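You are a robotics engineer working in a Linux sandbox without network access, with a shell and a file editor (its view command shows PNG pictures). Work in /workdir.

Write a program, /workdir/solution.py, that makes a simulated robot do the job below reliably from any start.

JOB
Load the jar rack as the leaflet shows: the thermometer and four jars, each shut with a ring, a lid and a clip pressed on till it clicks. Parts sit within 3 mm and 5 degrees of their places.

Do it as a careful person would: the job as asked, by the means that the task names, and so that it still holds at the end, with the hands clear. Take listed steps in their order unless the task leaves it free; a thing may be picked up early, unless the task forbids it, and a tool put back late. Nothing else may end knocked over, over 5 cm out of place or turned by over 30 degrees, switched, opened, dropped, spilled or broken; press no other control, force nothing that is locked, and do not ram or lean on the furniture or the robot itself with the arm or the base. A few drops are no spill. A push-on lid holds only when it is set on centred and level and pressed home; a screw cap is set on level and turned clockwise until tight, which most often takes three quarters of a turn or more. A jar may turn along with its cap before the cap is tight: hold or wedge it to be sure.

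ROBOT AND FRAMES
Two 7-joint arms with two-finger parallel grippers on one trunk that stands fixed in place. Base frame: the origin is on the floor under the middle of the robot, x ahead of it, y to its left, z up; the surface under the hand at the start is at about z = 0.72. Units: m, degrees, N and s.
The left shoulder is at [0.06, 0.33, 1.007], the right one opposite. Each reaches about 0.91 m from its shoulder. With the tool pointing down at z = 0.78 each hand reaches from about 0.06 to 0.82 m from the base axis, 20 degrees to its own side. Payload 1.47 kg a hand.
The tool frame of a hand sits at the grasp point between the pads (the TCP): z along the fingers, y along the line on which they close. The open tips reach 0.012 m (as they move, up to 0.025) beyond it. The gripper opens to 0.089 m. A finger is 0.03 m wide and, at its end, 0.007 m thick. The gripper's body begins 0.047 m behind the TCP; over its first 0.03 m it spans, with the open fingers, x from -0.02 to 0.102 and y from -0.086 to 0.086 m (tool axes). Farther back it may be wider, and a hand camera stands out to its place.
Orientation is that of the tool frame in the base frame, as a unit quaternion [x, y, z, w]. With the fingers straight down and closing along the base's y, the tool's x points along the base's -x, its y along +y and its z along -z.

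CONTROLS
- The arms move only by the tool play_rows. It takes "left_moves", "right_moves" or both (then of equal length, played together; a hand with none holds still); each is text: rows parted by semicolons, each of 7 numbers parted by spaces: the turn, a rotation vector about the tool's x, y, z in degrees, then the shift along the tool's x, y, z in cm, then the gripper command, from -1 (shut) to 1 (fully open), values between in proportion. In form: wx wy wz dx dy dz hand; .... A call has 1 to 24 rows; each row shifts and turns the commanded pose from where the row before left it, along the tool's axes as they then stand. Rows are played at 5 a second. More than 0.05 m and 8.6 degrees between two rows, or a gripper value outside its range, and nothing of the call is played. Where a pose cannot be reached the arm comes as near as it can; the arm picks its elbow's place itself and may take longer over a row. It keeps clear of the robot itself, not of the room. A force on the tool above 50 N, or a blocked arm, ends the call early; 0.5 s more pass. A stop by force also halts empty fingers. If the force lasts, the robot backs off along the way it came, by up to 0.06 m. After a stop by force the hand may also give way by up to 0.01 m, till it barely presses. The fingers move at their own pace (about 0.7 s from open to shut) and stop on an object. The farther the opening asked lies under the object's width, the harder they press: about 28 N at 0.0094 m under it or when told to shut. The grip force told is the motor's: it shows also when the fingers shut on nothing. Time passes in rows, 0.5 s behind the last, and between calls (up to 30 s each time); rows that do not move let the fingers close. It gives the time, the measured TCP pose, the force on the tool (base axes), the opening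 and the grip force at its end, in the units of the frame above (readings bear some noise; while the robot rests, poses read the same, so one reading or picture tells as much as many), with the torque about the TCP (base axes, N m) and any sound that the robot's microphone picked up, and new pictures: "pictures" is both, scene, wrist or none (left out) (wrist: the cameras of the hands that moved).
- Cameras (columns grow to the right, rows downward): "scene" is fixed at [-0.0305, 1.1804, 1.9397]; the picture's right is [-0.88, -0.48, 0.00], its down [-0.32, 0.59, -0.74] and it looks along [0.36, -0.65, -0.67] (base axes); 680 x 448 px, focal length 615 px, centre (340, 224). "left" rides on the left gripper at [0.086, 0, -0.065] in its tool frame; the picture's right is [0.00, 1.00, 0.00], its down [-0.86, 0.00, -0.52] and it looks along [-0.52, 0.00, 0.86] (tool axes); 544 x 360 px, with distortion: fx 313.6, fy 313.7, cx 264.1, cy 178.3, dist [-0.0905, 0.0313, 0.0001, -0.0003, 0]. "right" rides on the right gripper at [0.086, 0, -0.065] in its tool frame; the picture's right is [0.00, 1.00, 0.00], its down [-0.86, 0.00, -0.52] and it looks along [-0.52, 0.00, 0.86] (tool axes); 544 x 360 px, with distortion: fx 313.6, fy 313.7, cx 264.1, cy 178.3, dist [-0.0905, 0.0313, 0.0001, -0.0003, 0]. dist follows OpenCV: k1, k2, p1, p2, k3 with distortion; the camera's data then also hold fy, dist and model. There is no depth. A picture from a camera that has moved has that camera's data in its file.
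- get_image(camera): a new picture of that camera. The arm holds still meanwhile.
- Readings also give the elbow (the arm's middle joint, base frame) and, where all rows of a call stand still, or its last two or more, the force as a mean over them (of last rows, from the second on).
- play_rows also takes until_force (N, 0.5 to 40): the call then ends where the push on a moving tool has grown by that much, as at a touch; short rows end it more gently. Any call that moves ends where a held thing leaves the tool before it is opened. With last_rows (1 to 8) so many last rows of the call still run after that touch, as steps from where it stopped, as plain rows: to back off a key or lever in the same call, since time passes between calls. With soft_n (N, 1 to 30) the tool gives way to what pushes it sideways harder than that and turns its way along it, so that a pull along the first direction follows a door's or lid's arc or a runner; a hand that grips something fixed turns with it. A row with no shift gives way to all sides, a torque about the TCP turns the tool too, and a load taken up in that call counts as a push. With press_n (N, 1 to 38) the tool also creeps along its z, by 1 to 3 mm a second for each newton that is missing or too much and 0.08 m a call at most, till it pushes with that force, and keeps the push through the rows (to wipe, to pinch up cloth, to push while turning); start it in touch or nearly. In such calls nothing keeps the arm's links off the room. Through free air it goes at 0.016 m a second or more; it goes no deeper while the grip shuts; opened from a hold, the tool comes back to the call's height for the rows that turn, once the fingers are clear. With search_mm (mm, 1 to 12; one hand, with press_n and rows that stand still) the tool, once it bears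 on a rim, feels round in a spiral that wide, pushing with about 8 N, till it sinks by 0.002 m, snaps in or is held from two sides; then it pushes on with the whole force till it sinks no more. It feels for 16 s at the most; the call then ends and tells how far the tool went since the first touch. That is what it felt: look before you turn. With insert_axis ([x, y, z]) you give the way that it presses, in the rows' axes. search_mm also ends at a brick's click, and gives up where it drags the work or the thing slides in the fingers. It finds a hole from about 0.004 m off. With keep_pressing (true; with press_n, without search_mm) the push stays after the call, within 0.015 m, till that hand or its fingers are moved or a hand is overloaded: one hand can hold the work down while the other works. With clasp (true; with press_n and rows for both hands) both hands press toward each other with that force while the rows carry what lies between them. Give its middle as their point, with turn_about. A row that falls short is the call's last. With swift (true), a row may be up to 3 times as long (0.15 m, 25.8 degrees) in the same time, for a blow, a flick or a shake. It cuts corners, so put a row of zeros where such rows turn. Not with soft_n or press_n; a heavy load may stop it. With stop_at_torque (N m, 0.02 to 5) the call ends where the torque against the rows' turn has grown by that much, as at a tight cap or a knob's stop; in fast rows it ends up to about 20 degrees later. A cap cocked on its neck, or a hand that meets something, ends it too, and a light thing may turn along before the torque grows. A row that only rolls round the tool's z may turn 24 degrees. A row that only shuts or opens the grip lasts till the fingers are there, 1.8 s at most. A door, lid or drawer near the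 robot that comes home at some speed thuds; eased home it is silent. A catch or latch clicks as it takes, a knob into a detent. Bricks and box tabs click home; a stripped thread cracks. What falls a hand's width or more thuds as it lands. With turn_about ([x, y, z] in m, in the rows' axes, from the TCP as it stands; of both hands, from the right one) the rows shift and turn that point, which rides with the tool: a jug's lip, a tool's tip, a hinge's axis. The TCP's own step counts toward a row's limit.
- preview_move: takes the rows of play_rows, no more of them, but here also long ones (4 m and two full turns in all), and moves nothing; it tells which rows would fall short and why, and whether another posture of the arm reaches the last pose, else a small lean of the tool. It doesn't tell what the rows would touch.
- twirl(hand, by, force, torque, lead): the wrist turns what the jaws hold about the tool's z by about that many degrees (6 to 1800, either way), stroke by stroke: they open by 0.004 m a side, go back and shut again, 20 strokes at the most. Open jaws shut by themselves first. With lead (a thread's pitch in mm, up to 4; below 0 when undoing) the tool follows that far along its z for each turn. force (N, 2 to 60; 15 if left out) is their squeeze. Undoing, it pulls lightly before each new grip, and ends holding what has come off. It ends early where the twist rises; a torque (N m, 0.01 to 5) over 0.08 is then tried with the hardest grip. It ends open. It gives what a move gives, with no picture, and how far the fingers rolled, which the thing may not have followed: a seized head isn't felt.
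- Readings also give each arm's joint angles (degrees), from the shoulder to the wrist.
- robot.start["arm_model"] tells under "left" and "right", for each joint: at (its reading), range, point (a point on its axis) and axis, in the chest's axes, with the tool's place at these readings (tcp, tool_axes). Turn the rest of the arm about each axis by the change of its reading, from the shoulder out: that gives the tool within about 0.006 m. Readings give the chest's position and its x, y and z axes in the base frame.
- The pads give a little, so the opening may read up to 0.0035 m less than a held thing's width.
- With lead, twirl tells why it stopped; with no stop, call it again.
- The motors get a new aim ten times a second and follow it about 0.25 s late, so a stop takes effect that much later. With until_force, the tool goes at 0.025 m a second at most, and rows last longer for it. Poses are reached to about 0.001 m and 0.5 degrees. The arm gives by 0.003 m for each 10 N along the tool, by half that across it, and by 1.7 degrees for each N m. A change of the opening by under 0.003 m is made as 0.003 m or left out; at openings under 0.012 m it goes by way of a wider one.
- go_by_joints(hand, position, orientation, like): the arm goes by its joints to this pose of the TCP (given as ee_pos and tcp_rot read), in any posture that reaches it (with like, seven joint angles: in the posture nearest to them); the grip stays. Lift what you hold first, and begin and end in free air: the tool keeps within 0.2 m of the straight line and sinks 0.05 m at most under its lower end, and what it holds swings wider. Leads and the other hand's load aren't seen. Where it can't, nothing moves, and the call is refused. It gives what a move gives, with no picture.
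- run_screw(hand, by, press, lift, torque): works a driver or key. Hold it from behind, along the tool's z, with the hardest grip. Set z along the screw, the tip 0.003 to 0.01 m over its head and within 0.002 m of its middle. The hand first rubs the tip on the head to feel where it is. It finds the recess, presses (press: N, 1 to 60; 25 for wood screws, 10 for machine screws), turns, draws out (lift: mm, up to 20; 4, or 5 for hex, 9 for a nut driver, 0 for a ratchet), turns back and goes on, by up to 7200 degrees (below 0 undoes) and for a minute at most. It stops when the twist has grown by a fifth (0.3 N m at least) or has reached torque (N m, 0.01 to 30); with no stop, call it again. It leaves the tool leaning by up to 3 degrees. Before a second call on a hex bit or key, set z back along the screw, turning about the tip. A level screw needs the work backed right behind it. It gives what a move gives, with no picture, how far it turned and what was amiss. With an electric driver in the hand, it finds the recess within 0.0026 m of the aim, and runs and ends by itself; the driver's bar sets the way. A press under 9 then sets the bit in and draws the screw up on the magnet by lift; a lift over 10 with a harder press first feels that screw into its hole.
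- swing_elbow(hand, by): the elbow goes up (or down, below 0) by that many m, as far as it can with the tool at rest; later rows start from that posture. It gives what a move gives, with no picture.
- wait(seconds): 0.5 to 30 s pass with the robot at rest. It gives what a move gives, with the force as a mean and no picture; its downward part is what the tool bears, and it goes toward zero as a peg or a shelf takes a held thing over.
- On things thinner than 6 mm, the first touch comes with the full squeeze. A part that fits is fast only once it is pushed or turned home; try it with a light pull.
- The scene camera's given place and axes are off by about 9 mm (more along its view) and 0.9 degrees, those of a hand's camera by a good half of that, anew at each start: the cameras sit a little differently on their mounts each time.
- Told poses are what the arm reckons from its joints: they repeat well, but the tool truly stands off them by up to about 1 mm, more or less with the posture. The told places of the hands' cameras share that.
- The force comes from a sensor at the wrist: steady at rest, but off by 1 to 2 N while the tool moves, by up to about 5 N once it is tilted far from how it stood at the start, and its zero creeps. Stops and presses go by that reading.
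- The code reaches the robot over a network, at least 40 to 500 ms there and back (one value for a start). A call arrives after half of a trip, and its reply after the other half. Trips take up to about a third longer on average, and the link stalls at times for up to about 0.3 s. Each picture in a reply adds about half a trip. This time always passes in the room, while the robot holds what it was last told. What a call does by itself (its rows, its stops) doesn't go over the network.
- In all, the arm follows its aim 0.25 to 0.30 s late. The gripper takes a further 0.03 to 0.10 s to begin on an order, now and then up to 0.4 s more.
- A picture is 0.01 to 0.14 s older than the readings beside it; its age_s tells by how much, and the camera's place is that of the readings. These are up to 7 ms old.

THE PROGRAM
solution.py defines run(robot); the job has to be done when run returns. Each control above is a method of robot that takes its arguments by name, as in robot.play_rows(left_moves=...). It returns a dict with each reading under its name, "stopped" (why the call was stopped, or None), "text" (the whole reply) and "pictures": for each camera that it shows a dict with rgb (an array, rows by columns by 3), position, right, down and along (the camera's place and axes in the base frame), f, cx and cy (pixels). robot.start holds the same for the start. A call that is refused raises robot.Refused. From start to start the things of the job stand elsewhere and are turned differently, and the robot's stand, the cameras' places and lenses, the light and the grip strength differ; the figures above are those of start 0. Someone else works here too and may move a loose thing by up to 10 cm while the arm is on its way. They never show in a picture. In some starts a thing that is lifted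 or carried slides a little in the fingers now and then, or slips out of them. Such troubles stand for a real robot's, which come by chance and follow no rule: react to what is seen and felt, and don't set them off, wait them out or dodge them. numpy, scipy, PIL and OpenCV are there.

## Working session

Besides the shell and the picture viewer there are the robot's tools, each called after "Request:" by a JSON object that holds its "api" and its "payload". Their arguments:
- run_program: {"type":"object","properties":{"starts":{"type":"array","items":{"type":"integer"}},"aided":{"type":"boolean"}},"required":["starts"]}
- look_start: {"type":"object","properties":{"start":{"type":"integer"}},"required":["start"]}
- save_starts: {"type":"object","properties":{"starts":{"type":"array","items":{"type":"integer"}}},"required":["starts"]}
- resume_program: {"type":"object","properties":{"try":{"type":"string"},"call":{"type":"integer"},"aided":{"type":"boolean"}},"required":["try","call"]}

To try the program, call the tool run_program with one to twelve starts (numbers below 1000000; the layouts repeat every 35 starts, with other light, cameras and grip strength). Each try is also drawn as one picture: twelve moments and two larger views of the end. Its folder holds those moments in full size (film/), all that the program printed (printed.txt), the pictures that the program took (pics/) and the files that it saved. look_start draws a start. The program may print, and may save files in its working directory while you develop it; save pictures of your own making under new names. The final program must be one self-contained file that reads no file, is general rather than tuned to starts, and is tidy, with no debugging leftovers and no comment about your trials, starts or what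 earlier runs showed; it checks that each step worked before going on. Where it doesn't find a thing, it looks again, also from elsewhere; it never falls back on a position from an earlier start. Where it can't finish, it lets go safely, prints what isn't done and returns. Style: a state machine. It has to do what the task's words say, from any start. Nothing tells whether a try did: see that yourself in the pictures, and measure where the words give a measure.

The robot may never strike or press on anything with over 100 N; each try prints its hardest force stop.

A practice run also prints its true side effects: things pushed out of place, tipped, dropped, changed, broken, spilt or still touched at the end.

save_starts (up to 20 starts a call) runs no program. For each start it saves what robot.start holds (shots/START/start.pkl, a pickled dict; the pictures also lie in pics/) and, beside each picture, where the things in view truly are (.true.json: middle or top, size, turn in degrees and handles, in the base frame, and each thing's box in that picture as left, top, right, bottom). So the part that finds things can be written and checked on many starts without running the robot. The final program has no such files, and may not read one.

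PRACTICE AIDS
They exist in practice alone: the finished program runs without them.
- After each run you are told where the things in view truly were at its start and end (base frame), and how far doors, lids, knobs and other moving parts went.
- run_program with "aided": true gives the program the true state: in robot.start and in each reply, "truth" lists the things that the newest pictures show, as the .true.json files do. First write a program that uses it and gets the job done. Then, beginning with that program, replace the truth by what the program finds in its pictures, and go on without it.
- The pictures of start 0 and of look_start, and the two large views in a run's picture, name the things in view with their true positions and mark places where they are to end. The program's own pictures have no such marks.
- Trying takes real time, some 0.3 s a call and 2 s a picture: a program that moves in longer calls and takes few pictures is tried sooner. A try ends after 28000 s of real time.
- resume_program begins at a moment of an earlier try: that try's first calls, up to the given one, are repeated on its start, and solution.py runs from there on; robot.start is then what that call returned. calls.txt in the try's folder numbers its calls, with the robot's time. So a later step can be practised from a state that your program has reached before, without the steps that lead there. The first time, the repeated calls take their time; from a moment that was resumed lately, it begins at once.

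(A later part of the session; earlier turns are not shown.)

```bash
cd /workdir; cat src/f_plan.py
```

```text
# ---------------------------------------------------------------- room for the hand

HOVER = 0.07
HAND_BODY = np.concatenate([solid.skin(0.016) for solid in (
    Block((-22, 33), (-52, 52), (-100, -47)), Block((-38, 40), (-52, 52), (-145, -100)),
    Block((-57, -30), (-18, 18), (-120, -72)), Block((38, 72), (-15, 15), (-125, -90)),
    Block((72, 103), (-15, 15), (-100, -59)), Block((103, 116), (-15, 15), (-100, -75)),
    Drum(42, (-200, -145)), Drum(55, (-300, -200)))])


@cache
def hand_cloud(width, slack):
    """The hand while it opens from a width by a slack a side: points, and the room they need beside and below."""
    fingers = finger_solids(width, slack)
    gap = 1000 * (width + 2 * slack)
    knuckles = [Block((-10, 10), sorted((side * 500 * width, side * (58 + gap / 3))), (-75, -24 - 370 * width))
                for side in (-1, 1)]
    return [(np.concatenate([solid.skin(0.004) for solid in fingers[::3]]), 0.0015, 0.0),
            (np.concatenate([solid.skin(0.007) for solid in fingers[1::3] + fingers[2::3] + knuckles]), 0.003, 0.002),
            (HAND_BODY, 0.0075, 0.003)]


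def backed_off(tools, by=0.02):
    """Tool poses drawn back along the pads, as nearly upward as may be."""
    closing = tools[..., :3, 1]
    return shifted(tools, by * unit(Z - closing * closing[..., 2:]))


class Ground:
    """The height of everything on the table, as a map."""
    CELL = 0.0015
    XS, YS = np.arange(0.05, 1.2, CELL), around(0.95, CELL)

    def __init__(self, clutter, things=()):
        self.height = np.broadcast_to(clutter, (len(self.XS), len(self.YS))).astype(np.float32)
        self.widened = [self.height]
        for thing in things:
            solids, inverse = thing.kind.shape.solids, np.linalg.inv(thing.frame)
            i, j = self.cells(apply(thing.frame, np.concatenate([solid.corners for solid in solids])))
            rows, columns = slice(max(i.min() - 1, 0), i.max() + 2), slice(max(j.min() - 1, 0), j.max() + 2)
            tops, patch = grid(self.XS[rows], self.YS[columns], [TABLE + 0.5]), self.height[rows, columns]
            hit = first_hit(solids, apply(inverse, tops), apply(inverse, tops - 0.5 * Z), -0.0002)
            patch[:] = np.maximum(patch, TABLE + 0.5 - 0.0002 - 0.5 * hit.reshape(patch.shape))

    def cells(self, points):
        return tuple(np.clip((points[..., i] - axis[0]) / self.CELL + 0.5, 0, len(axis) - 1).astype(int)
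                     for i, axis in enumerate((self.XS, self.YS)))

    def under(self, points, margin):
        """The greatest height within a margin of each point."""
        steps = round(margin / self.CELL)
        while len(self.widened) <= steps:
            brush = cv2.getStructuringElement(cv2.MORPH_CROSS if len(self.widened) % 2 == 0 else cv2.MORPH_RECT, (3, 3))
            self.widened.append(cv2.dilate(self.widened[-1], brush))
        return self.widened[steps][self.cells(points)]

    def clearance(self, tools, cloud):
        """How far each pose could sink before the cloud lacks room; only the sign counts once it is below zero."""
        room = np.full(len(tools), np.inf)
        for points, beside, below in cloud:
            alive = np.flatnonzero(room > 0)
            for first in range(0, len(alive), 200):
                part = alive[first:first + 200]
                places = apply(tools[part], points)
                room[part] = np.minimum(room[part], np.min(places[..., 2] - self.under(places, beside), 1) - below)
        return room

    def room_to_grip(self, tools, width, slack):
        """The hand's clearance at gripping poses and on its way into them."""
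        room = self.clearance(tools, hand_cloud(width, slack))
        slanted = (room > 0) & (np.abs(tools[:, 2, 1]) > 0.1)
        room[slanted] = np.minimum(room[slanted], self.clearance(backed_off(tools[slanted]), hand_cloud(width, slack)))
        return room

    def strain(self, arm, tools):
        """As Arm.solve, but also without a way where the forearm would come near something."""
        q, strain = arm.solve(tools)
        joints = arm.forward(q)[1]
        forearm = joints[:, 4, None] + np.linspace(0, 1, 7)[:, None] * (joints[:, 3] - joints[:, 4])[:, None]
        clear = np.all(forearm[..., 2] - 0.07 > self.under(forearm, 0.045), 1)
        return q, np.where(clear, strain, np.inf)

    def open_spots(self, count=7):
        """Flat places with much room round them, within easy reach."""
        height = self.height[::4, ::4]
        brush = cv2.getStructuringElement(cv2.MORPH_ELLIPSE, (21, 21))
        flat = (cv2.dilate(height, brush) - cv2.erode(height, brush) < 0.001) & (height < BOARD + 0.001)
        room = ndimage.distance_transform_edt(height < BOARD + 0.004) * 4 * self.CELL
        spots = np.c_[grid(self.XS[::4], self.YS[::4]), height.ravel()]
        merit = np.where(flat, np.minimum(room, 0.16), -np.inf).ravel() - 0.3 * apart(spots, (0.5, 0))
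        found = []
        while len(found) < count and np.isfinite(merit.max()):
            found.append(spots[np.argmax(merit)])
            merit[apart(spots, found[-1]) < 0.12] = -np.inf
        return found


TABLE_SPOTS = grid(Ground.XS[::4], Ground.YS[::4], [TABLE]).reshape(len(Ground.XS[::4]), -1, 3)


def bare_table(views):
    return np.any([(view.paint("table", pixels) > 0.3) & view.sees(pixels)
                   for view in views for pixels in [view.project(TABLE_SPOTS)]], 0)


def table_ends(views):
    """The least and the greatest y at which the table is seen; walls and cupboards may stand beyond."""
    depth = ndimage.binary_opening(bare_table(views), np.ones((5, 5))).sum(0) * 4 * Ground.CELL
    return Ground.YS[::4][depth > 0.06][[0, -1]]


def find_clutter(views, things):
    """Heights for whatever else covers the table, and for all that is not seen to be table."""
    known = Ground(TABLE, things).under(TABLE_SPOTS, 0.012) > TABLE + 0.001
    covered = ndimage.binary_opening(~(known | bare_table(views)), np.ones((5, 5)))
    rise = np.minimum(ndimage.distance_transform_edt(covered) * 4 * Ground.CELL * 0.8, 0.05)
    return TABLE + np.kron(rise, np.ones((4, 4)))[:len(Ground.XS), :len(Ground.YS)]


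# ---------------------------------------------------------------- grips

@dataclass(eq=False)
class Hold:
    """Two faces of a thing for the pads (sizes in mm).

    The jaws close along the axis across the middle; the hand comes from the given angles round that axis.
    The face holds samples of the faces, of which the pads should cover as many as wanted.
    The hold bears the thing up to the given tilt.
    """
    axis: np.ndarray
    middle: tuple
    width: float
    face: np.ndarray
    wanted: int
    angles: range
    cost: float = 0.0
    seats: bool = True
    tilt: float = 181


def rim_hold(width, low, high, wanted, angles, **more):
    return Hold(Y, (0, 0, (low + high) / 2), width, grid([0], [0], np.arange(low + 0.25, high, 0.5)),
                2 * wanted, angles, **more)


RING_DEPTH = 0.004
BLOCK_SIDE = grid(around(10, 2), [0], np.arange(10, 21, 2))
HOLDS = {
    JAR: [rim_hold(54, 25, 30, 5, range(-40, 41, 10), tilt=25),
          rim_hold(48, -22, 18, 24, range(-150, 151, 10), cost=0.5)],
    RING: [rim_hold(54, -1.5, 1.5, 3, range(-35, 36, 7))],
    LID: [rim_hold(54, -8, 2.6, 8, range(-40, 41, 8)), rim_hold(54, -8, 2.6, 8, range(150, 211, 10), seats=False)],
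    CLIP: [Hold(Y, (0, 0, 15), 12, BLOCK_SIDE, 45, range(-40, 41, 10)),
           Hold(X, (0, 0, -3), 60.3, grid([0], around(5, 1), np.arange(-19, 10, 2)), 50, range(-180, 180, 10), 0.5),
           Hold(Z, (0, 0, 15), 12.4, grid(around(10, 2), around(5, 1), [15]), 70,
                (*range(-140, -39, 10), *range(40, 141, 10)), cost=0.3, seats=False),
           Hold(Y, (0, 0, 15), 12, BLOCK_SIDE, 45, range(140, 221, 10), cost=1, seats=False),
           Hold(X, (28.95, 0, -5), 2.4, grid([29], around(5, 1), np.arange(-14, 6, 2)), 60, range(40, 321, 10),
                cost=3.5, seats=False)],
    THERMOMETER: [rim_hold(17.8, 53, 65, 11, range(-40, 41, 10)),
                  rim_hold(15, 15, 45, 20, range(-120, 121, 10), cost=1)]}


def tried(tools, failures):
    """How often each pose, or one much like it, has failed."""
    return sum((np.linalg.norm(place_of(tools) - place_of(failure), axis=1) < 0.02)
               & (np.sum(tools[:, :3, :3] * failure[:3, :3], (1, 2)) > 2.85) for failure in failures)


class Grips:
    """All grips on a kind of thing: the tool's pose in the thing's frame, the hold, and how poor the grip is."""

    def __init__(self, kind):
        turns, rows = [], []
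        places = grid(around(12, 4), (-6, -3, 0, 2, 4, 6, 8, 11, 14, 18)) / 1000
        for index, hold in enumerate(HOLDS[kind]):
            width, front = hold.width / 1000, X if hold.axis is Z else -Z
            for angle, flip in product(hold.angles, (1,) if kind.spins or hold.axis is Y else (1, -1)):
                closing, along = flip * hold.axis, turn(hold.axis, angle * DEG) @ front
                rot = np.c_[np.cross(closing, along), closing, along]
                middles = np.c_[places[:, 0], 0 * places[:, 0], tip_depth(width) - places[:, 1]]
                tools = pose(rot, np.array(hold.middle) / 1000 - middles @ rot.T)
                x, _, z = np.moveaxis(apply(np.linalg.inv(tools), hold.face / 1000), -1, 0)
                cover = np.sum((np.abs(x) < 0.013) & (np.abs(tip_depth(width) - 0.014 - z) < 0.013), 1) / hold.wanted
                skin = apply(np.linalg.inv(tools), kind.shape.skin)
                blocked = np.any([np.all((skin > solid.low + 0.0004) & (skin < solid.high - 0.0004), -1).any(1)
                                  for solid in finger_solids(width + 0.0004, 0.003) + [PALM]], 0)
                cost = hold.cost + 2 * np.clip(1 - cover, 0, 1) ** 2 + (places[:, 0] / 0.025) ** 2
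                if kind is RING:
                    cost += 400 * np.abs(places[:, 1] - RING_DEPTH) + ramp(np.abs(places[:, 0]), 0.005, 0.013)
                if kind in (RING, LID):
                    cost += ramp(np.abs(unit(place_of(tools @ CAMERA_MOUNT))[:, 2]), np.cos(55 * DEG), np.cos(75 * DEG))
                rows += [(tool, len(turns), index, poor) for tool, poor, good
                         in zip(tools, cost, (cover > 0.35) & ~blocked) if good]
                turns.append(pose(rot, np.array(hold.middle) / 1000 - 0.012 * along))
        self.kind, self.turns = kind, np.array(turns)
        self.tools, self.turn, self.hold, self.cost = map(np.array, zip(*rows))
        self.seats = np.array([hold.seats for hold in HOLDS[kind]])[self.hold]
        self.spins = pose(headings(15 if kind.spins else 180), 0 * Z)

    def options(self, frames, arms, ground, failures=()):
        """The cost of each grip for each resting pose and arm, and the spin of the thing that gives it."""
        frames = frames[:, None] @ self.spins
        rough = frames[:, :, None] @ self.turns
        down = rough[..., 2, 2] < -np.cos(66 * DEG)
        down &= np.abs(rough[..., 2, 1]) < np.sin(42 * DEG)
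        strain = np.full((len(arms),) + down.shape, np.inf)
        for own, arm in zip(strain, arms):
            near = down & (np.linalg.norm(place_of(rough @ WRIST) - arm.shoulder, axis=-1) < 0.72)
            if near.any():
                own[near] = ground.strain(arm, shifted(rough[near], 0.04 * Z))[1]
        grazing_view = ramp(-rough[..., 2, 0], np.sin(45 * DEG), np.sin(60 * DEG))
        strain = (strain + 0.8 * (1 + rough[..., 2, 2]) + 2 * rough[..., 2, 1] ** 2 + 3 * grazing_view)[..., self.turn]
        cramp = np.full(strain.shape[1:], np.inf)
        for index, hold in enumerate(HOLDS[self.kind]):
            borne = tilt_of(frames)[..., None] < hold.tilt * DEG
            which = np.nonzero(np.isfinite(strain).any(0) & (self.hold == index) & borne)
            tools = frames[which[:2]] @ self.tools[which[2]]
            room = ground.room_to_grip(tools, hold.width / 1000, SLACKS[-1])
            fits = room > 0.0007
            cost = np.where(fits, 0.8 * ramp(room, 0.0025, 0.0007), np.inf)
            cost[fits] += 0.5 * (ground.room_to_grip(tools[fits], hold.width / 1000, SLACKS[1]) < 0.0007)
            cramp[which] = cost + 1.5 * tried(tools, failures)
        cost = np.moveaxis(strain + cramp, 0, 1)
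        return cost.min(2), cost.argmin(2)


PALM = Block((-25, 36), (-55, 55), (-100, -43))
SLACKS = 0.010, 0.0065, 0.0035
grips_on = cache(Grips)


@dataclass(eq=False)
class Move:
    """One pick and place: to a seat, to a free spot for a better grip (no seat), or to the other hand (no target)."""
    thing: Thing
    arm: Arm
    hold: Hold
    grip: np.ndarray
    source: np.ndarray
    target: np.ndarray = None
    seat: int = None


def levelled(thing):
    """The thing's frame; if it is round, spun so that its x is level."""
    frame = thing.frame
    if not thing.kind.spins or tilt_of(frame) < 0.01:
        return frame
    level = unit(np.cross(Z, frame[:3, 2]))
    return pose(np.c_[level, np.cross(frame[:3, 2], level), frame[:3, 2]], thing.place)


def stages_for(kind, ground):
    """Poses in which a kind of part may be set down for a while."""
    return np.concatenate([shifted(kind.resting(turns, spot[2]), spot * (1, 1, 0))
                           for spot in ground.open_spots() for turns in kind.stands])


def plan_move(things, seats, arms, ground_without, failures):
    """The first move of the cheapest way to bring one of the things to one of the seats, or None."""
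    kind, ground = things[0].kind, ground_without(None)
    grips = grips_on(kind)
    step_cost = 2 + grips.cost
    sources = np.array([levelled(thing) for thing in things])
    picks, pick_spins = map(np.concatenate, zip(*[grips.options(source[None], arms, ground_without(thing), failures)
                                                  for thing, source in zip(things, sources)]))
    targets = np.array(list(seats.values()))
    places, place_spins = grips.options(shifted(targets, kind.drop * Z), arms, ground, failures)
    places = np.where(grips.seats, places, np.inf)
    hardest = np.argsort(-np.minimum(places.min((1, 2)), 99) * np.isfinite(places.min((1, 2))))[0]
    onward = np.where(np.arange(len(targets)) == hardest, 0, np.inf)
    if np.min(picks.min(0) + places[hardest] + step_cost) > 5:
        stages = stages_for(kind, ground)
        more, more_spins = grips.options(stages, arms, ground, failures)
        targets, places, place_spins = (np.concatenate(both) for both in
                                        ((targets, stages), (places, more), (place_spins, more_spins)))
        onward = np.r_[onward, np.full(len(stages), np.inf)]
        for _ in range(3):
            ahead = np.min(places + onward[:, None, None], 0) + step_cost
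            onward[len(seats):] = np.min(more + ahead, (1, 2))
    ahead = places + onward[:, None, None]
    total = picks + np.where((kind is LID) & ~grips.seats, 9, ahead.min(0)) + step_cost
    if not np.isfinite(total.min()):
        return None
    thing, arm, grip = np.unravel_index(np.argmin(total), total.shape)
    target = np.argmin(ahead[:, arm, grip])
    move = Move(things[thing], arms[arm], HOLDS[kind][grips.hold[grip]], grips.tools[grip],
                sources[thing] @ grips.spins[pick_spins[thing, arm, grip]])
    if np.isfinite(ahead[target, arm, grip]):
        move.target = targets[target] @ grips.spins[place_spins[target, arm, grip]]
        move.seat = list(seats)[target] if target < len(seats) else None
    return move


def plan_hand_over(load, giver, taker, ground):
    """Poses in which two hands face each other round a lid, with their jaws crosswise."""
    turns = turn(Z, np.radians((-30, 0, 30)))[:, None] @ turn(X, giver.outward * np.pi / 2) @ headings(15)
    frames = pose(turns.reshape(-1, 1, 3, 3), grid((0.45, 0.55, 0.65), [0], (1.0, 1.1))).reshape(-1, 4, 4)
    offers = frames @ np.linalg.inv(load.frame)
    closing = np.linalg.inv(load.frame)[:3, 1] * (1, 1, 0)
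    grip = pose(np.c_[unit(closing), np.cross(-Z, unit(closing)), -Z], (tip_depth(0.054) - 0.0055) * Z)
    cost = 0
    for arm, tools in (giver, offers), (taker, frames @ grip), (taker, frames @ shifted(grip, HOVER * Z)):
        clear = ground.clearance(tools, hand_cloud(FULL_GAP, 0.0)) > 0.03
        cost += np.where(clear, ground.strain(arm, tools)[1], np.inf)
    if not np.isfinite(cost.min()):
        raise Trouble("no way to turn the lid over")
    return offers[np.argmin(cost)], grip


def plan_press(clip, arms, ground, failures):
    """The arm and the pose at which the lowest edge of its shut finger tips bears on the middle of a clip's top."""
    heading, lean = (grid(range(0, 360, 15), range(-50, 51, 10)) * DEG).T
    turns = turn(Z, heading) @ FINGERS_DOWN @ turn(Y, lean)
    edges = np.outer(-0.013 * np.sign(lean), X) + tip_depth(0) * Z
    tools = pose(turns, clip.place + 0.0212 * Z - dot(turns, edges[:, None]))
    cost = np.abs(lean) + 2 * np.abs(turns[:, :, 2] @ clip.frame[:3, 1]) + 1.5 * tried(tools, failures)
    cost[ground.room_to_grip(tools, 0.0, SLACKS[-1]) < 0.002] = np.inf
    cost = cost + [ground.strain(arm, shifted(tools, 0.04 * Z))[1] for arm in arms]
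    if not np.isfinite(cost.min()):
        raise Trouble("no way to press on the clip")
    arm, best = np.unravel_index(np.argmin(cost), cost.shape)
    return arms[arm], tools[best]


def plan_set_down(load, move, ground, failures):
    """The tool's pose that puts a load back, or else on a free spot; or None."""
    frames = np.concatenate([move.source[None], stages_for(load.kind, ground)])[:, None] @ grips_on(load.kind).spins
    tools, width = frames.reshape(-1, 4, 4) @ np.linalg.inv(load.frame), move.hold.width / 1000
    cost = 2.0 * (np.arange(len(tools)) >= frames.shape[1]) + tools[:, 2, 2] + 9 * tried(tools, failures)
    cost += 6 * (ground.room_to_grip(tools, width, SLACKS[-1]) < -0.001)
    fits = (tools[:, 2, 2] < -0.4) & (ground.room_to_grip(shifted(tools, 0.015 * Z), width, SLACKS[-1]) > 0)
    cost[fits] += ground.strain(move.arm, shifted(tools[fits], HOVER * Z))[1]
    cost[~fits] = np.inf
    return tools[np.argmin(cost)] if np.isfinite(cost.min()) else None
```

```bash
cd /workdir; cat src/a_base.py src/d_kinds.py; cat dev/exp_click.py; cat dev/resume.py; cat dev/mkres.py; cat dev/mk.py
```

```text
"""Loads the jar rack as its leaflet shows: jars, rings, lids, clips, thermometer.

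The hand cameras find the parts by fitting edge models, a height map keeps the
hands clear of everything else, and a state machine takes one part at a time to
its seat and checks it there. Units are metres, radians and newtons.
"""
from contextlib import suppress
from dataclasses import dataclass
from functools import cache, cached_property, partial
from itertools import product
from operator import attrgetter

import cv2
import numpy as np
from scipy import ndimage
from scipy.linalg import block_diag, eigh
from scipy.spatial.transform import Rotation

X, Y, Z = np.eye(3)
DEG = np.pi / 180


def dot(a, b):
    return np.einsum("...i,...i", a, b)


def unit(v):
    return v / np.maximum(np.sqrt(dot(v, v)), 1e-12)[..., None]


def ramp(value, off, on):
    return np.clip((value - off) / (on - off), 0, 1)


def turn(axis, angle):
    """Rotation matrices about an axis; the angle may be an array."""
    vectors = np.asarray(angle, float)[..., None] * axis
    return Rotation.from_rotvec(vectors.reshape(-1, 3)).as_matrix().reshape(vectors.shape + (3,))


def rotvec(rot):
    return Rotation.from_matrix(rot.reshape(-1, 3, 3)).as_rotvec().reshape(rot.shape[:-1])


def wrapped(angle):
    return (angle + np.pi) % (2 * np.pi) - np.pi


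def spin_of(rot):
    """The part of a rotation that is about z."""
    return np.arctan2(rot[..., 1, 0] - rot[..., 0, 1], rot[..., 0, 0] + rot[..., 1, 1])


def aligning(a, b):
    """The least rotation that takes direction a to direction b."""
    axis = np.cross(a, b)
    return turn(unit(axis), np.arctan2(np.linalg.norm(axis), a @ b))


def pose(rot, pos):
    """Homogeneous transforms from (stacks of) rotations and positions."""
    rot, pos = np.asarray(rot, float), np.asarray(pos, float)
    out = np.zeros(np.broadcast_shapes(rot.shape[:-2], pos.shape[:-1]) + (4, 4))
    out[..., :3, :3], out[..., :3, 3], out[..., 3, 3] = rot, pos, 1
    return out


def apply(frame, points):
    return points @ np.swapaxes(frame[..., :3, :3], -1, -2) + frame[..., None, :3, 3]


def shifted(frame, by):
    return pose(frame[..., :3, :3], place_of(frame) + by)


def place_of(frame):
    return frame[..., :3, 3]


def tilt_of(frame):
    return np.arccos(np.clip(frame[..., 2, 2], -1, 1))


def angle_between(a, b):
    return np.linalg.norm(rotvec(a[:3, :3].T @ b[:3, :3]))


def apart(a, b):
    """Horizontal distance between points."""
    return np.linalg.norm(np.asarray(a)[..., :2] - np.asarray(b)[..., :2], axis=-1)


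def grid(*axes):
    return np.stack(np.meshgrid(*axes, indexing="ij"), -1).reshape(-1, len(axes))


def around(reach, step):
    count = round(reach / step)
    return np.arange(-count, count + 1) * step


def spaced(low, high, step):
    return np.linspace(low, high, 1 + int(np.ceil((high - low) / step)))


def motion(step):
    """Transforms from rows of a shift and a rotation vector."""
    return pose(turn(step[..., 3:], 1.0), step[..., :3])


class Trouble(Exception):
    """A step did not work out; the state machine looks again and goes on."""


class OutOfReach(Trouble):
    """An arm came to the end of its reach or of a joint."""



# ---------------------------------------------------------------- the things of the job

TABLE = 0.72
BOARD = TABLE + 0.009
FLOORS = TABLE, BOARD
UPRIGHT = np.eye(3)[None]


def headings(step, whole=360):
    return turn(Z, np.arange(0, whole, step) * DEG)


def leaning(step, pitch, roll=0):
    return headings(step) @ turn(Y, roll * DEG) @ turn(X, pitch * DEG)


def dots(radius, z, count=6):
    return circle(radius, z, count=count)[:, :3]


def facing(points, normals):
    """Marks that only count where they are seen squarely, as under glass; a longer normal allows more slant."""
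    return np.c_[points, np.broadcast_to(normals, points.shape)]


def shown_marks(marks, frames, eye):
    """Where marks are in the base frame, and how much each counts from the eye."""
    points = apply(frames, marks[:, :3])
    if marks.shape[1] == 3:
        return points, np.ones(points.shape[:-1])
    return points, ramp(dot(marks[:, 3:] @ np.swapaxes(frames[..., :3, :3], -1, -2), unit(eye - points)), 0.6, 1)


@dataclass(eq=False)
class Kind:
    """What a kind of thing looks like: its shape, and the marks on it and beside it that have and lack its paint.

    Its rests are rows of a pitch in degrees at which it lies firm, and the floors on which it may do so.
    Its leans are orientations in which it may be propped on an edge, its stands those in which it may be set down.
    It is let go from the drop above its seat, and is home if it bears within the leeway of that.
    """
    name: str
    count: int
    shape: Shape
    paint: str
    marks: np.ndarray
    beside: np.ndarray
    rests: tuple = ()
    leans: tuple = ()
    stands: tuple = (UPRIGHT,)
    drop: float = 0.0
    leeway: float = 0.0045
    spins: bool = False
    sure: float = 0.3
    plain: float = 0.25

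    def resting(self, turns, floor):
        """Poses over the origin with the lowest point on the floor."""
        return pose(turns, np.outer(floor - np.min(turns[:, 2] @ self.shape.skin.T, 1), Z))

    @cached_property
    def lying(self):
        """Groups of poses over the origin in which it may lie on the table or the boards."""
        firm = [np.concatenate([self.resting(leaning(360 if self.spins and pitch % 180 == 0 else 10, pitch), floor)
                                for floor in floors]) for pitch, floors in self.rests]
        return firm + [self.resting(turns, TABLE) for turns in self.leans]

    @cached_property
    def caught(self):
        """Groups of poses over the origin in which it may be caught on the rack and on what stands there."""
        rolls, groups = (0,) if self.spins else (-30, 0, 30), []
        for pitch in range(0, 181, 20):
            step = 360 if self.spins and pitch % 180 == 0 else 12 if self.shape.size > 0.035 else 24
            turns = np.concatenate([leaning(step, pitch, roll) for roll in rolls])
            groups.append(np.concatenate([self.resting(turns, BOARD + lift) for lift in np.arange(0, 0.09, 0.008)]))
        return groups


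def board(name, solids, edges):
    shape = Shape([Block((-130, 130), (-135, 135), (0, 9))] + solids,
                  [rectangle((-129.6, 129.6), (-134.8, 134.8), 9, step=14)] + edges, screens=solids[:1])
    return Kind(name, 1, shape, "wood", rectangle((-115, 115), (-120, 120), 9, step=60)[:, :3],
                rectangle((-148, 148), (-153, 153), 0, step=75)[:, :3], sure=0.36)


def clip_edges(y):
    return [path((-30.15, y, -20), (-30.15, y, 10.8), (30.15, y, 10.8), (30.15, y, -20), step=5),
            path((-27.75, y, -15), (-27.75, y, 8.8), (27.75, y, 8.8), (27.75, y, -15), step=5),
            path((-10.6, 0.9 * y, 12), (-10.6, 0.9 * y, 21.2), (10.6, 0.9 * y, 21.2), (10.6, 0.9 * y, 12))]


CUPS = grid((-43, 43), (-43, 43))
HOLDER = np.array([70, -90])
PEDESTALS = around(94.5, 31.5)[::2]

RACK = Kind("rack", 1, Shape(
    [Drum(97, (0, 9)), Drum(11, (9, 62))] + [Drum(28.5, (9, 29), *cup) for cup in CUPS],
    [circle(97, 8.7, count=80), circle(7.6, 60, count=20)]
    + [circle(*rim, *cup, count=16) for cup in CUPS for rim in ((27, 28.5), (25.1, 25.3))],
    screens=[Drum(97, (0, 8.7)), Drum(11, (9, 60))] + [Drum(28.5, (9, 25.3), *cup) for cup in CUPS]),
    "steel", np.r_[dots(88, 9, 12), dots(40, 9)], dots(112, 0, 12), plain=0.45)
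JAR_BOARD = board(
    "jar board", [Drum(16, (9, 44), *HOLDER)] + [Drum(radius, (9, top), -85, y) for y in PEDESTALS
                                                   for radius, top in ((21.5, 19), (17, 23))],
    [circle(10, 44, *HOLDER, 10)] + [circle(17.3, 23, -85, y, 12) for y in PEDESTALS])
LID_BOARD = board("lid board", [Block((-94.5, 94.5), (-111, -59), (9, 40.2))],
                  [rectangle((-94, 94), (-110.7, -59.3), 39.9, step=8)])
LEAFLET = Kind("leaflet", 1, Shape(
    [Slope((-3, 152), (-212, 212), (0, 280))],
    [path((144, 210.4, 260), (0, 210.4, 2), (0, -210.4, 2), (144, -210.4, 260), (144, 210.4, 260), step=14)],
    screens=[]), "paper", grid((0.05, 0.2, 0.5, 0.85), around(0.195, 0.065)) @ [[0.144, 0, 0.26], [0, 1, 0]],
    np.r_[grid([-0.015], around(0.2, 0.04), [0]), grid((0.01, 0.03), (-0.235, 0.235), [0])], sure=0.2)

JAR_SIDE = np.r_[dots(21, -22, 9), dots(21, -6, 10), dots(21, 10, 11)]
JAR_OUTWARD = unit(JAR_SIDE * (1, 1, 0))
JAR = Kind("jar", 4, Shape(
    [Drum(24, (-40, 25)), Drum(27, (25, 30)), Drum(20, (30, 40))],
    [circle(27, 30), circle(27, 24.8), circle(16.4, 38.5), circle(16.4, 35.5),
     circle(18.5, -36, count=24), circle(22, -40, count=24)],
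    flanks=[(21, range(-30, 22, 6)), (24, range(-30, 22, 12)), (27, (25.8, 27.4, 29)), (19.7, (32, 34, 36, 38))],
    screens=[Drum(21, (-36, 24.8)), Drum(27, (24.8, 30)), Drum(19, (30, 35.5)),
             *tube((16.4, 19), (35.5, 38.5)), *tube((17.6, 19.2), (35, 40.2))]),
    "red", np.r_[facing(dots(11, 37, 8), 3 * Z), facing(JAR_SIDE, JAR_OUTWARD)],
    np.r_[facing(dots(18.5, 39, 8), 3 * Z), facing(0.021 * JAR_OUTWARD + 0.032 * Z, JAR_OUTWARD)],
    rests=((0, FLOORS), (87.3, FLOORS)), leans=[leaning(20, pitch) for pitch in (25, 50, 70, 105)],
    stands=(UPRIGHT, leaning(30, 87.3)), spins=True, leeway=0.011, plain=0.4)
RING = Kind("ring", 4, Shape(
    [Drum(27, (-1.5, 1.5))], [circle(26.9, 1.4), circle(27, -1.5), circle(20.7, 1.4)]),
    "rubber", dots(24, 1.5, 12), dots(12, 1.5),
    rests=((0, FLOORS + (BOARD + 0.010, BOARD + 0.070)),), leans=(leaning(60, 15),), drop=0.006, spins=True)
LID = Kind("lid", 4, Shape(
    [Drum(27, (-8, 2.6)), Drum(25, (2.6, 5)), Drum(9, (5, 7.8))],
    [circle(26.95, -8), circle(26.95, 2.6), circle(25, 5.1, count=24), circle(11, 5, count=16),
     circle(8.95, 7.7, count=16), circle(20.8, -8, count=24)]),
    "glass", np.r_[facing(np.r_[dots(19, 5, 8), dots(5, 8, 3)], 1.4 * Z), facing(dots(16, -8, 10), -1.4 * Z),
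                   facing(dots(27, -4, 16), unit(dots(27, 0, 16)))],
    np.r_[facing(dots(36, -2, 8), 1.4 * Z), facing(dots(36, -2, 8), -1.4 * Z)],
    rests=((0, FLOORS), (180, FLOORS)), leans=(leaning(45, 15),), spins=True)
CLIP = Kind("clip", 4, Shape(
    [Block((-30.15, 30.15), (-6, 6), (8.8, 10.8)), Block((-10.6, 10.6), (-5.6, 5.6), (10.8, 21.2)),
     Block((-30.15, -27.75), (-6, 6), (-21, 8.8)), Block((27.75, 30.15), (-6, 6), (-21, 8.8))],
    clip_edges(-6) + clip_edges(6) + [path((side * x, -5, z), (side * x, 5, z), step=3.3) for side in (-1, 1)
                                      for x, z in ((30.15, 10.8), (10.5, 21), (29.7, -20.8), (25.4, -16.2))]),
    "dark", grid((-0.007, 0, 0.007), (-0.002, 0.002), [0.017]),
    np.r_[grid((-0.018, 0.018), [0], [0.022]), grid([0], [0], [0.031])],
    rests=((90, FLOORS), (0, (TABLE, BOARD + 0.003)), (180, FLOORS)),
    leans=[leaning(10, *lean) for lean in ((73, 0), (90, -10), (90, 10), (108, 0), (122, 0), (143, 0))],
    stands=(headings(30, 180), leaning(30, 90)), leeway=0.006, plain=0.75)
THERMOMETER = Kind("thermometer", 1, Shape(
    [Drum(7, (-69, -8)), Drum(7.5, (-8, 53)), Drum(8.9, (53, 65)), Drum(6.1, (65, 69))],
    [circle(8.85, 53, count=16), circle(8.85, 64.7, count=12), circle(6.1, 69, count=16)],
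    flanks=[(7, range(-64, -10, 6)), (7.5, range(-5, 50, 6)), (8.9, (55, 58, 61, 64))]),
    "red", dots(3, 61, 4), dots(16, 61), rests=((0, (BOARD,)), (89.3, FLOORS)),
    stands=(leaning(30, 89.3),), spins=True, leeway=0.011)

FURNITURE = RACK, JAR_BOARD, LID_BOARD, LEAFLET
PARTS = JAR, RING, LID, CLIP, THERMOMETER


@dataclass(eq=False)
class Thing:
    kind: Kind
    frame: np.ndarray
    score: float = 0.0

    @property
    def place(self):
        return place_of(self.frame)

    def hides(self, points, eye):
        inverse = np.linalg.inv(self.frame)
        return hidden(self.kind.shape.solids, apply(inverse, points), apply(inverse, eye[None]))


def finger_shape(gap):
    half, tip, edges = 500 * gap, 1000 * tip_depth(gap) - 1.5, []
    for side in (-1, 1):
        pad, back = side * half, side * (half + 7.2)
        edges += [path((-11, pad, tip), (11, pad, tip), step=2),
                  path((-14.9, pad, tip - 3), (-14.9, pad, tip - 25), step=2),
                  path((15, back, tip), (15, back, tip - 10), step=1.5),
                  path((15, side * (half + 3), tip), (15, side * (half + 6), tip), step=0.75)]
    return Shape([], edges)
import numpy as np
from scipy.spatial.transform import Rotation
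SIDE='left'; C=(.636,.04); NUDGES=[0,-1,-1,-1,-1]
def run(robot):
    side=SIDE; S={}
    P=lambda r:np.array(r[side+'_ee_pos'])
    def show(tag,r):
        print(tag,np.round(1000*P(r),1),'F',r[side+'_ft_force'],'SNAP' if 'snap' in r['text'] else '')
    def truth():
        r=robot.play_rows(**{side+'_moves':'0 0 0 0 0 0 %f'%S['g']},pictures='both')
        print('   ',[(x['name'][-4:],[round(1000*c) for c in x['centre']],x['tilt']) for x in r.get('truth') or [] if np.hypot(x['centre'][0]-C[0],x['centre'][1]-C[1])<.02])
    def go(to,step=.01,rest=0,**k):
        d=to-S['aim']; n=max(1,int(np.ceil(np.linalg.norm(d)/step))); v=100*S['R'].T@d/n
        r=robot.play_rows(**{side+'_moves':';'.join(['0 0 0 %f %f %f %f'%(*v,S['g'])]*n+['0 0 0 0 0 0 %f'%S['g']]*rest)},pictures='none',**k)
        S['aim']=P(r) if r['stopped'] else to.copy(); return r
    r=robot.start; S.update(aim=P(r),R=Rotation.from_quat(r[side+'_tcp_rot']).as_matrix(),g=-1)
    Z=np.array([0,0,1.]); across=S['R'][:,0]*np.sign(S['R'][0,0]); across[2]=0
    go(S['aim'],rest=2); top=S['aim'].copy(); top[2]=.868; r=go(top,rest=1); off=S['aim']-P(r); off[2]=0
    mid=np.array([.6374,.0401,.868])
    for nudge in NUDGES:
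        if nudge:
            mid=mid+across*nudge/1000; a=mid+off+across*(.015+.0056+.004); go(a); go(a-Z*(.868-.8445)); r=go(S['aim']-across*.004,step=.001,rest=1); show('nudged',r)
            go(S['aim']+across*.004); go(a)
        go(mid+off); truth(); r=go(mid+off-Z*.02,step=.002,until_force=4); start=P(r); show('touch',r); k=np.zeros(3)
        for i in range(12):
            err=(start-P(r))*(1,1,0); k+=.5*err
            r=go(S['aim']-.003*Z+err+k,step=.002); show(' press',r)
            if 'snap' in r['text'] or r[side+'_ft_force'][2]>31: break
        truth(); snap='snap' in r['text']
        go(start+.001*Z,step=.005); go(mid+off)
        if snap: break
    truth()


_run, _so = run, Job.sort_out
def _sort_out(self, views):
    b = self.bench
    if not b.seated:
        for x, y, level in [[674.0, -34.0, 1.0], [588.0, -43.0, 1.0], [665.0, 51.0, 1.0]]:
            seat = min(range(4), key=lambda s: apart(place_of(b.seat_frame(JAR, s)), (x / 1000, y / 1000)))
            for kind in PARTS[:int(level)]: b.stacks[seat].append(Thing(kind, b.seat_frame(kind, seat), 1))
            if level == 4: b.clicked.add(seat)
    RACK.sure = 0.3
    return _so(self, views)
Job.sort_out = _sort_out
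def run(robot):
    RACK.sure = 0.2
    pics = {'right': {'f': 313.6, 'fy': 313.7, 'cx': 264.1, 'cy': 178.3, 'dist': [np.float64(-0.0905), np.float64(0.0313), np.float64(0.0001), np.float64(-0.0003), np.float64(0.0)]}, 'left': {'f': 313.6, 'fy': 313.7, 'cx': 264.1, 'cy': 178.3, 'dist': [np.float64(-0.0905), np.float64(0.0313), np.float64(0.0001), np.float64(-0.0003), np.float64(0.0)]}}
    for p in pics.values(): p['rgb'] = np.zeros((360, 544, 3))
    spy = type('R', (), {'__getattr__': lambda s, n: getattr(robot, n)})()
    spy.start = dict(robot.start, pictures=pics, arm_model={'left': {'at': [39.54, -13.28, -13.78, 122.4, -3.33, 70.53, -152.78], 'range': [[-175.0, 175.0], [-116.0, 118.0], [-175.0, 175.0], [-3.0, 181.0], [-175.0, 175.0], [-95.0, 178.0], [-175.0, 175.0]], 'point': [[0.06, 0.33, 0.0], [0.06, 0.33, 0.0], [0.0081, 0.3729, 0.2852], [0.0543, 0.3509, 0.2969], [0.3665, 0.1954, 0.2558], [0.3665, 0.1954, 0.2558], [0.4341, 0.1606, 0.1588]], 'axis': [[0.0, 0.0, -1.0], [0.6366, 0.7712, 0.0], [0.1772, -0.1463, -0.9732], [0.4395, 0.8966, -0.0547], [-0.8385, 0.4313, 0.333], [0.4575, 0.8892, 0.0001], [-0.0004, 0.0001, 1.0]], 'slides': [False, False, False, False, False, False, False], 'tcp': [0.4341, 0.1606, 0.009], 'tool_axes': [[-1.0, 0.0001, -0.0004], [0.0001, 1.0, -0.0001], [0.0004, -0.0001, -1.0]]}, 'right': {'at': [81.86, -26.31, -48.95, 120.54, -19.95, 78.19, -139.61], 'range': [[-175.0, 175.0], [-116.0, 118.0], [-175.0, 175.0], [-3.0, 181.0], [-175.0, 175.0], [-95.0, 178.0], [-175.0, 175.0]], 'point': [[0.06, -0.33, 0.0], [0.06, -0.33, 0.0], [0.0416, -0.4586, 0.2626], [0.0852, -0.4336, 0.2779], [0.3694, -0.2273, 0.2791], [0.3694, -0.2273, 0.2791], [0.4273, -0.1782, 0.1821]], 'axis': [[0.0, 0.0, 1.0], [-0.9899, 0.1415, 0.0], [-0.0627, -0.4388, 0.8964], [-0.5545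, 0.7621, 0.3343], [0.7466, 0.633, -0.2048], [-0.6466, 0.7628, 0.0004], [-0.0003, 0.0002, -1.0]], 'slides': [False, False, False, False, False, False, False], 'tcp': [0.4273, -0.1781, 0.0323], 'tool_axes': [[-1.0, 0.0017, 0.0003], [0.0017, 1.0, 0.0002], [-0.0003, 0.0002, -1.0]]}})
    spy.start.setdefault('chest position', [-0.0, 0.0001, 1.0069]); spy.start.setdefault('chest axes', [[1.0, -0.0002, 0.0], [0.0002, 1.0, 0.0], [0.0, 0.0, 1.0]])
    _run(spy)
# mkres.py START "x,y,level;..." : writes dev/resume.py with what robot.start lacks on resuming, and the stacks
import pickle,sys
s=pickle.load(open('/workdir/shots/%s/start.pkl'%sys.argv[1],'rb'))
levels=[[float(x) for x in p.split(',')] for p in sys.argv[2].split(';')] if len(sys.argv)>2 else []
pics={k:{n:(v[n] if n!='dist' else list(v[n])) for n in ('f','fy','cx','cy','dist')} for k,v in s['pictures'].items() if k!='scene'}
open('/workdir/dev/resume.py','w').write('''

_run, _so = run, Job.sort_out
def _sort_out(self, views):
    b = self.bench
    if not b.seated:
        for x, y, level in %r:
            seat = min(range(4), key=lambda s: apart(place_of(b.seat_frame(JAR, s)), (x / 1000, y / 1000)))
            for kind in PARTS[:int(level)]: b.stacks[seat].append(Thing(kind, b.seat_frame(kind, seat), 1))
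            if level == 4: b.clicked.add(seat)
    RACK.sure = 0.3
    return _so(self, views)
Job.sort_out = _sort_out
def run(robot):
    RACK.sure = 0.2
    pics = %r
    for p in pics.values(): p['rgb'] = np.zeros((360, 544, 3))
    spy = type('R', (), {'__getattr__': lambda s, n: getattr(robot, n)})()
    spy.start = dict(robot.start, pictures=pics, arm_model=%r)
    spy.start.setdefault('chest position', %r); spy.start.setdefault('chest axes', %r)
    _run(spy)
'''%(levels,pics,s['arm_model'],s['chest position'],s['chest axes']))
# mk.py [final] : builds solution.py
import sys,glob,re
src=''.join(open(p).read() for p in sorted(glob.glob('/workdir/src/[a-z]_*.py')))
if sys.argv[1:2]!=['final']:
    job=src[src.index('class Job'):]
    states=sorted(set(re.findall(r'(?:return|else|=|partial\() ?self\.(\w+)(?=[ ,\n])',job))&set(re.findall(r'def (\w+)',job)))
    src+='\n_STATES = %r\n'%states+open('/workdir/dev/wrap.py').read()
    for extra in sys.argv[1:]: src+=open('/workdir/dev/'+extra).read()
    print(states)
open('/workdir/solution.py','w').write(src); compile(src,'s','exec')
```

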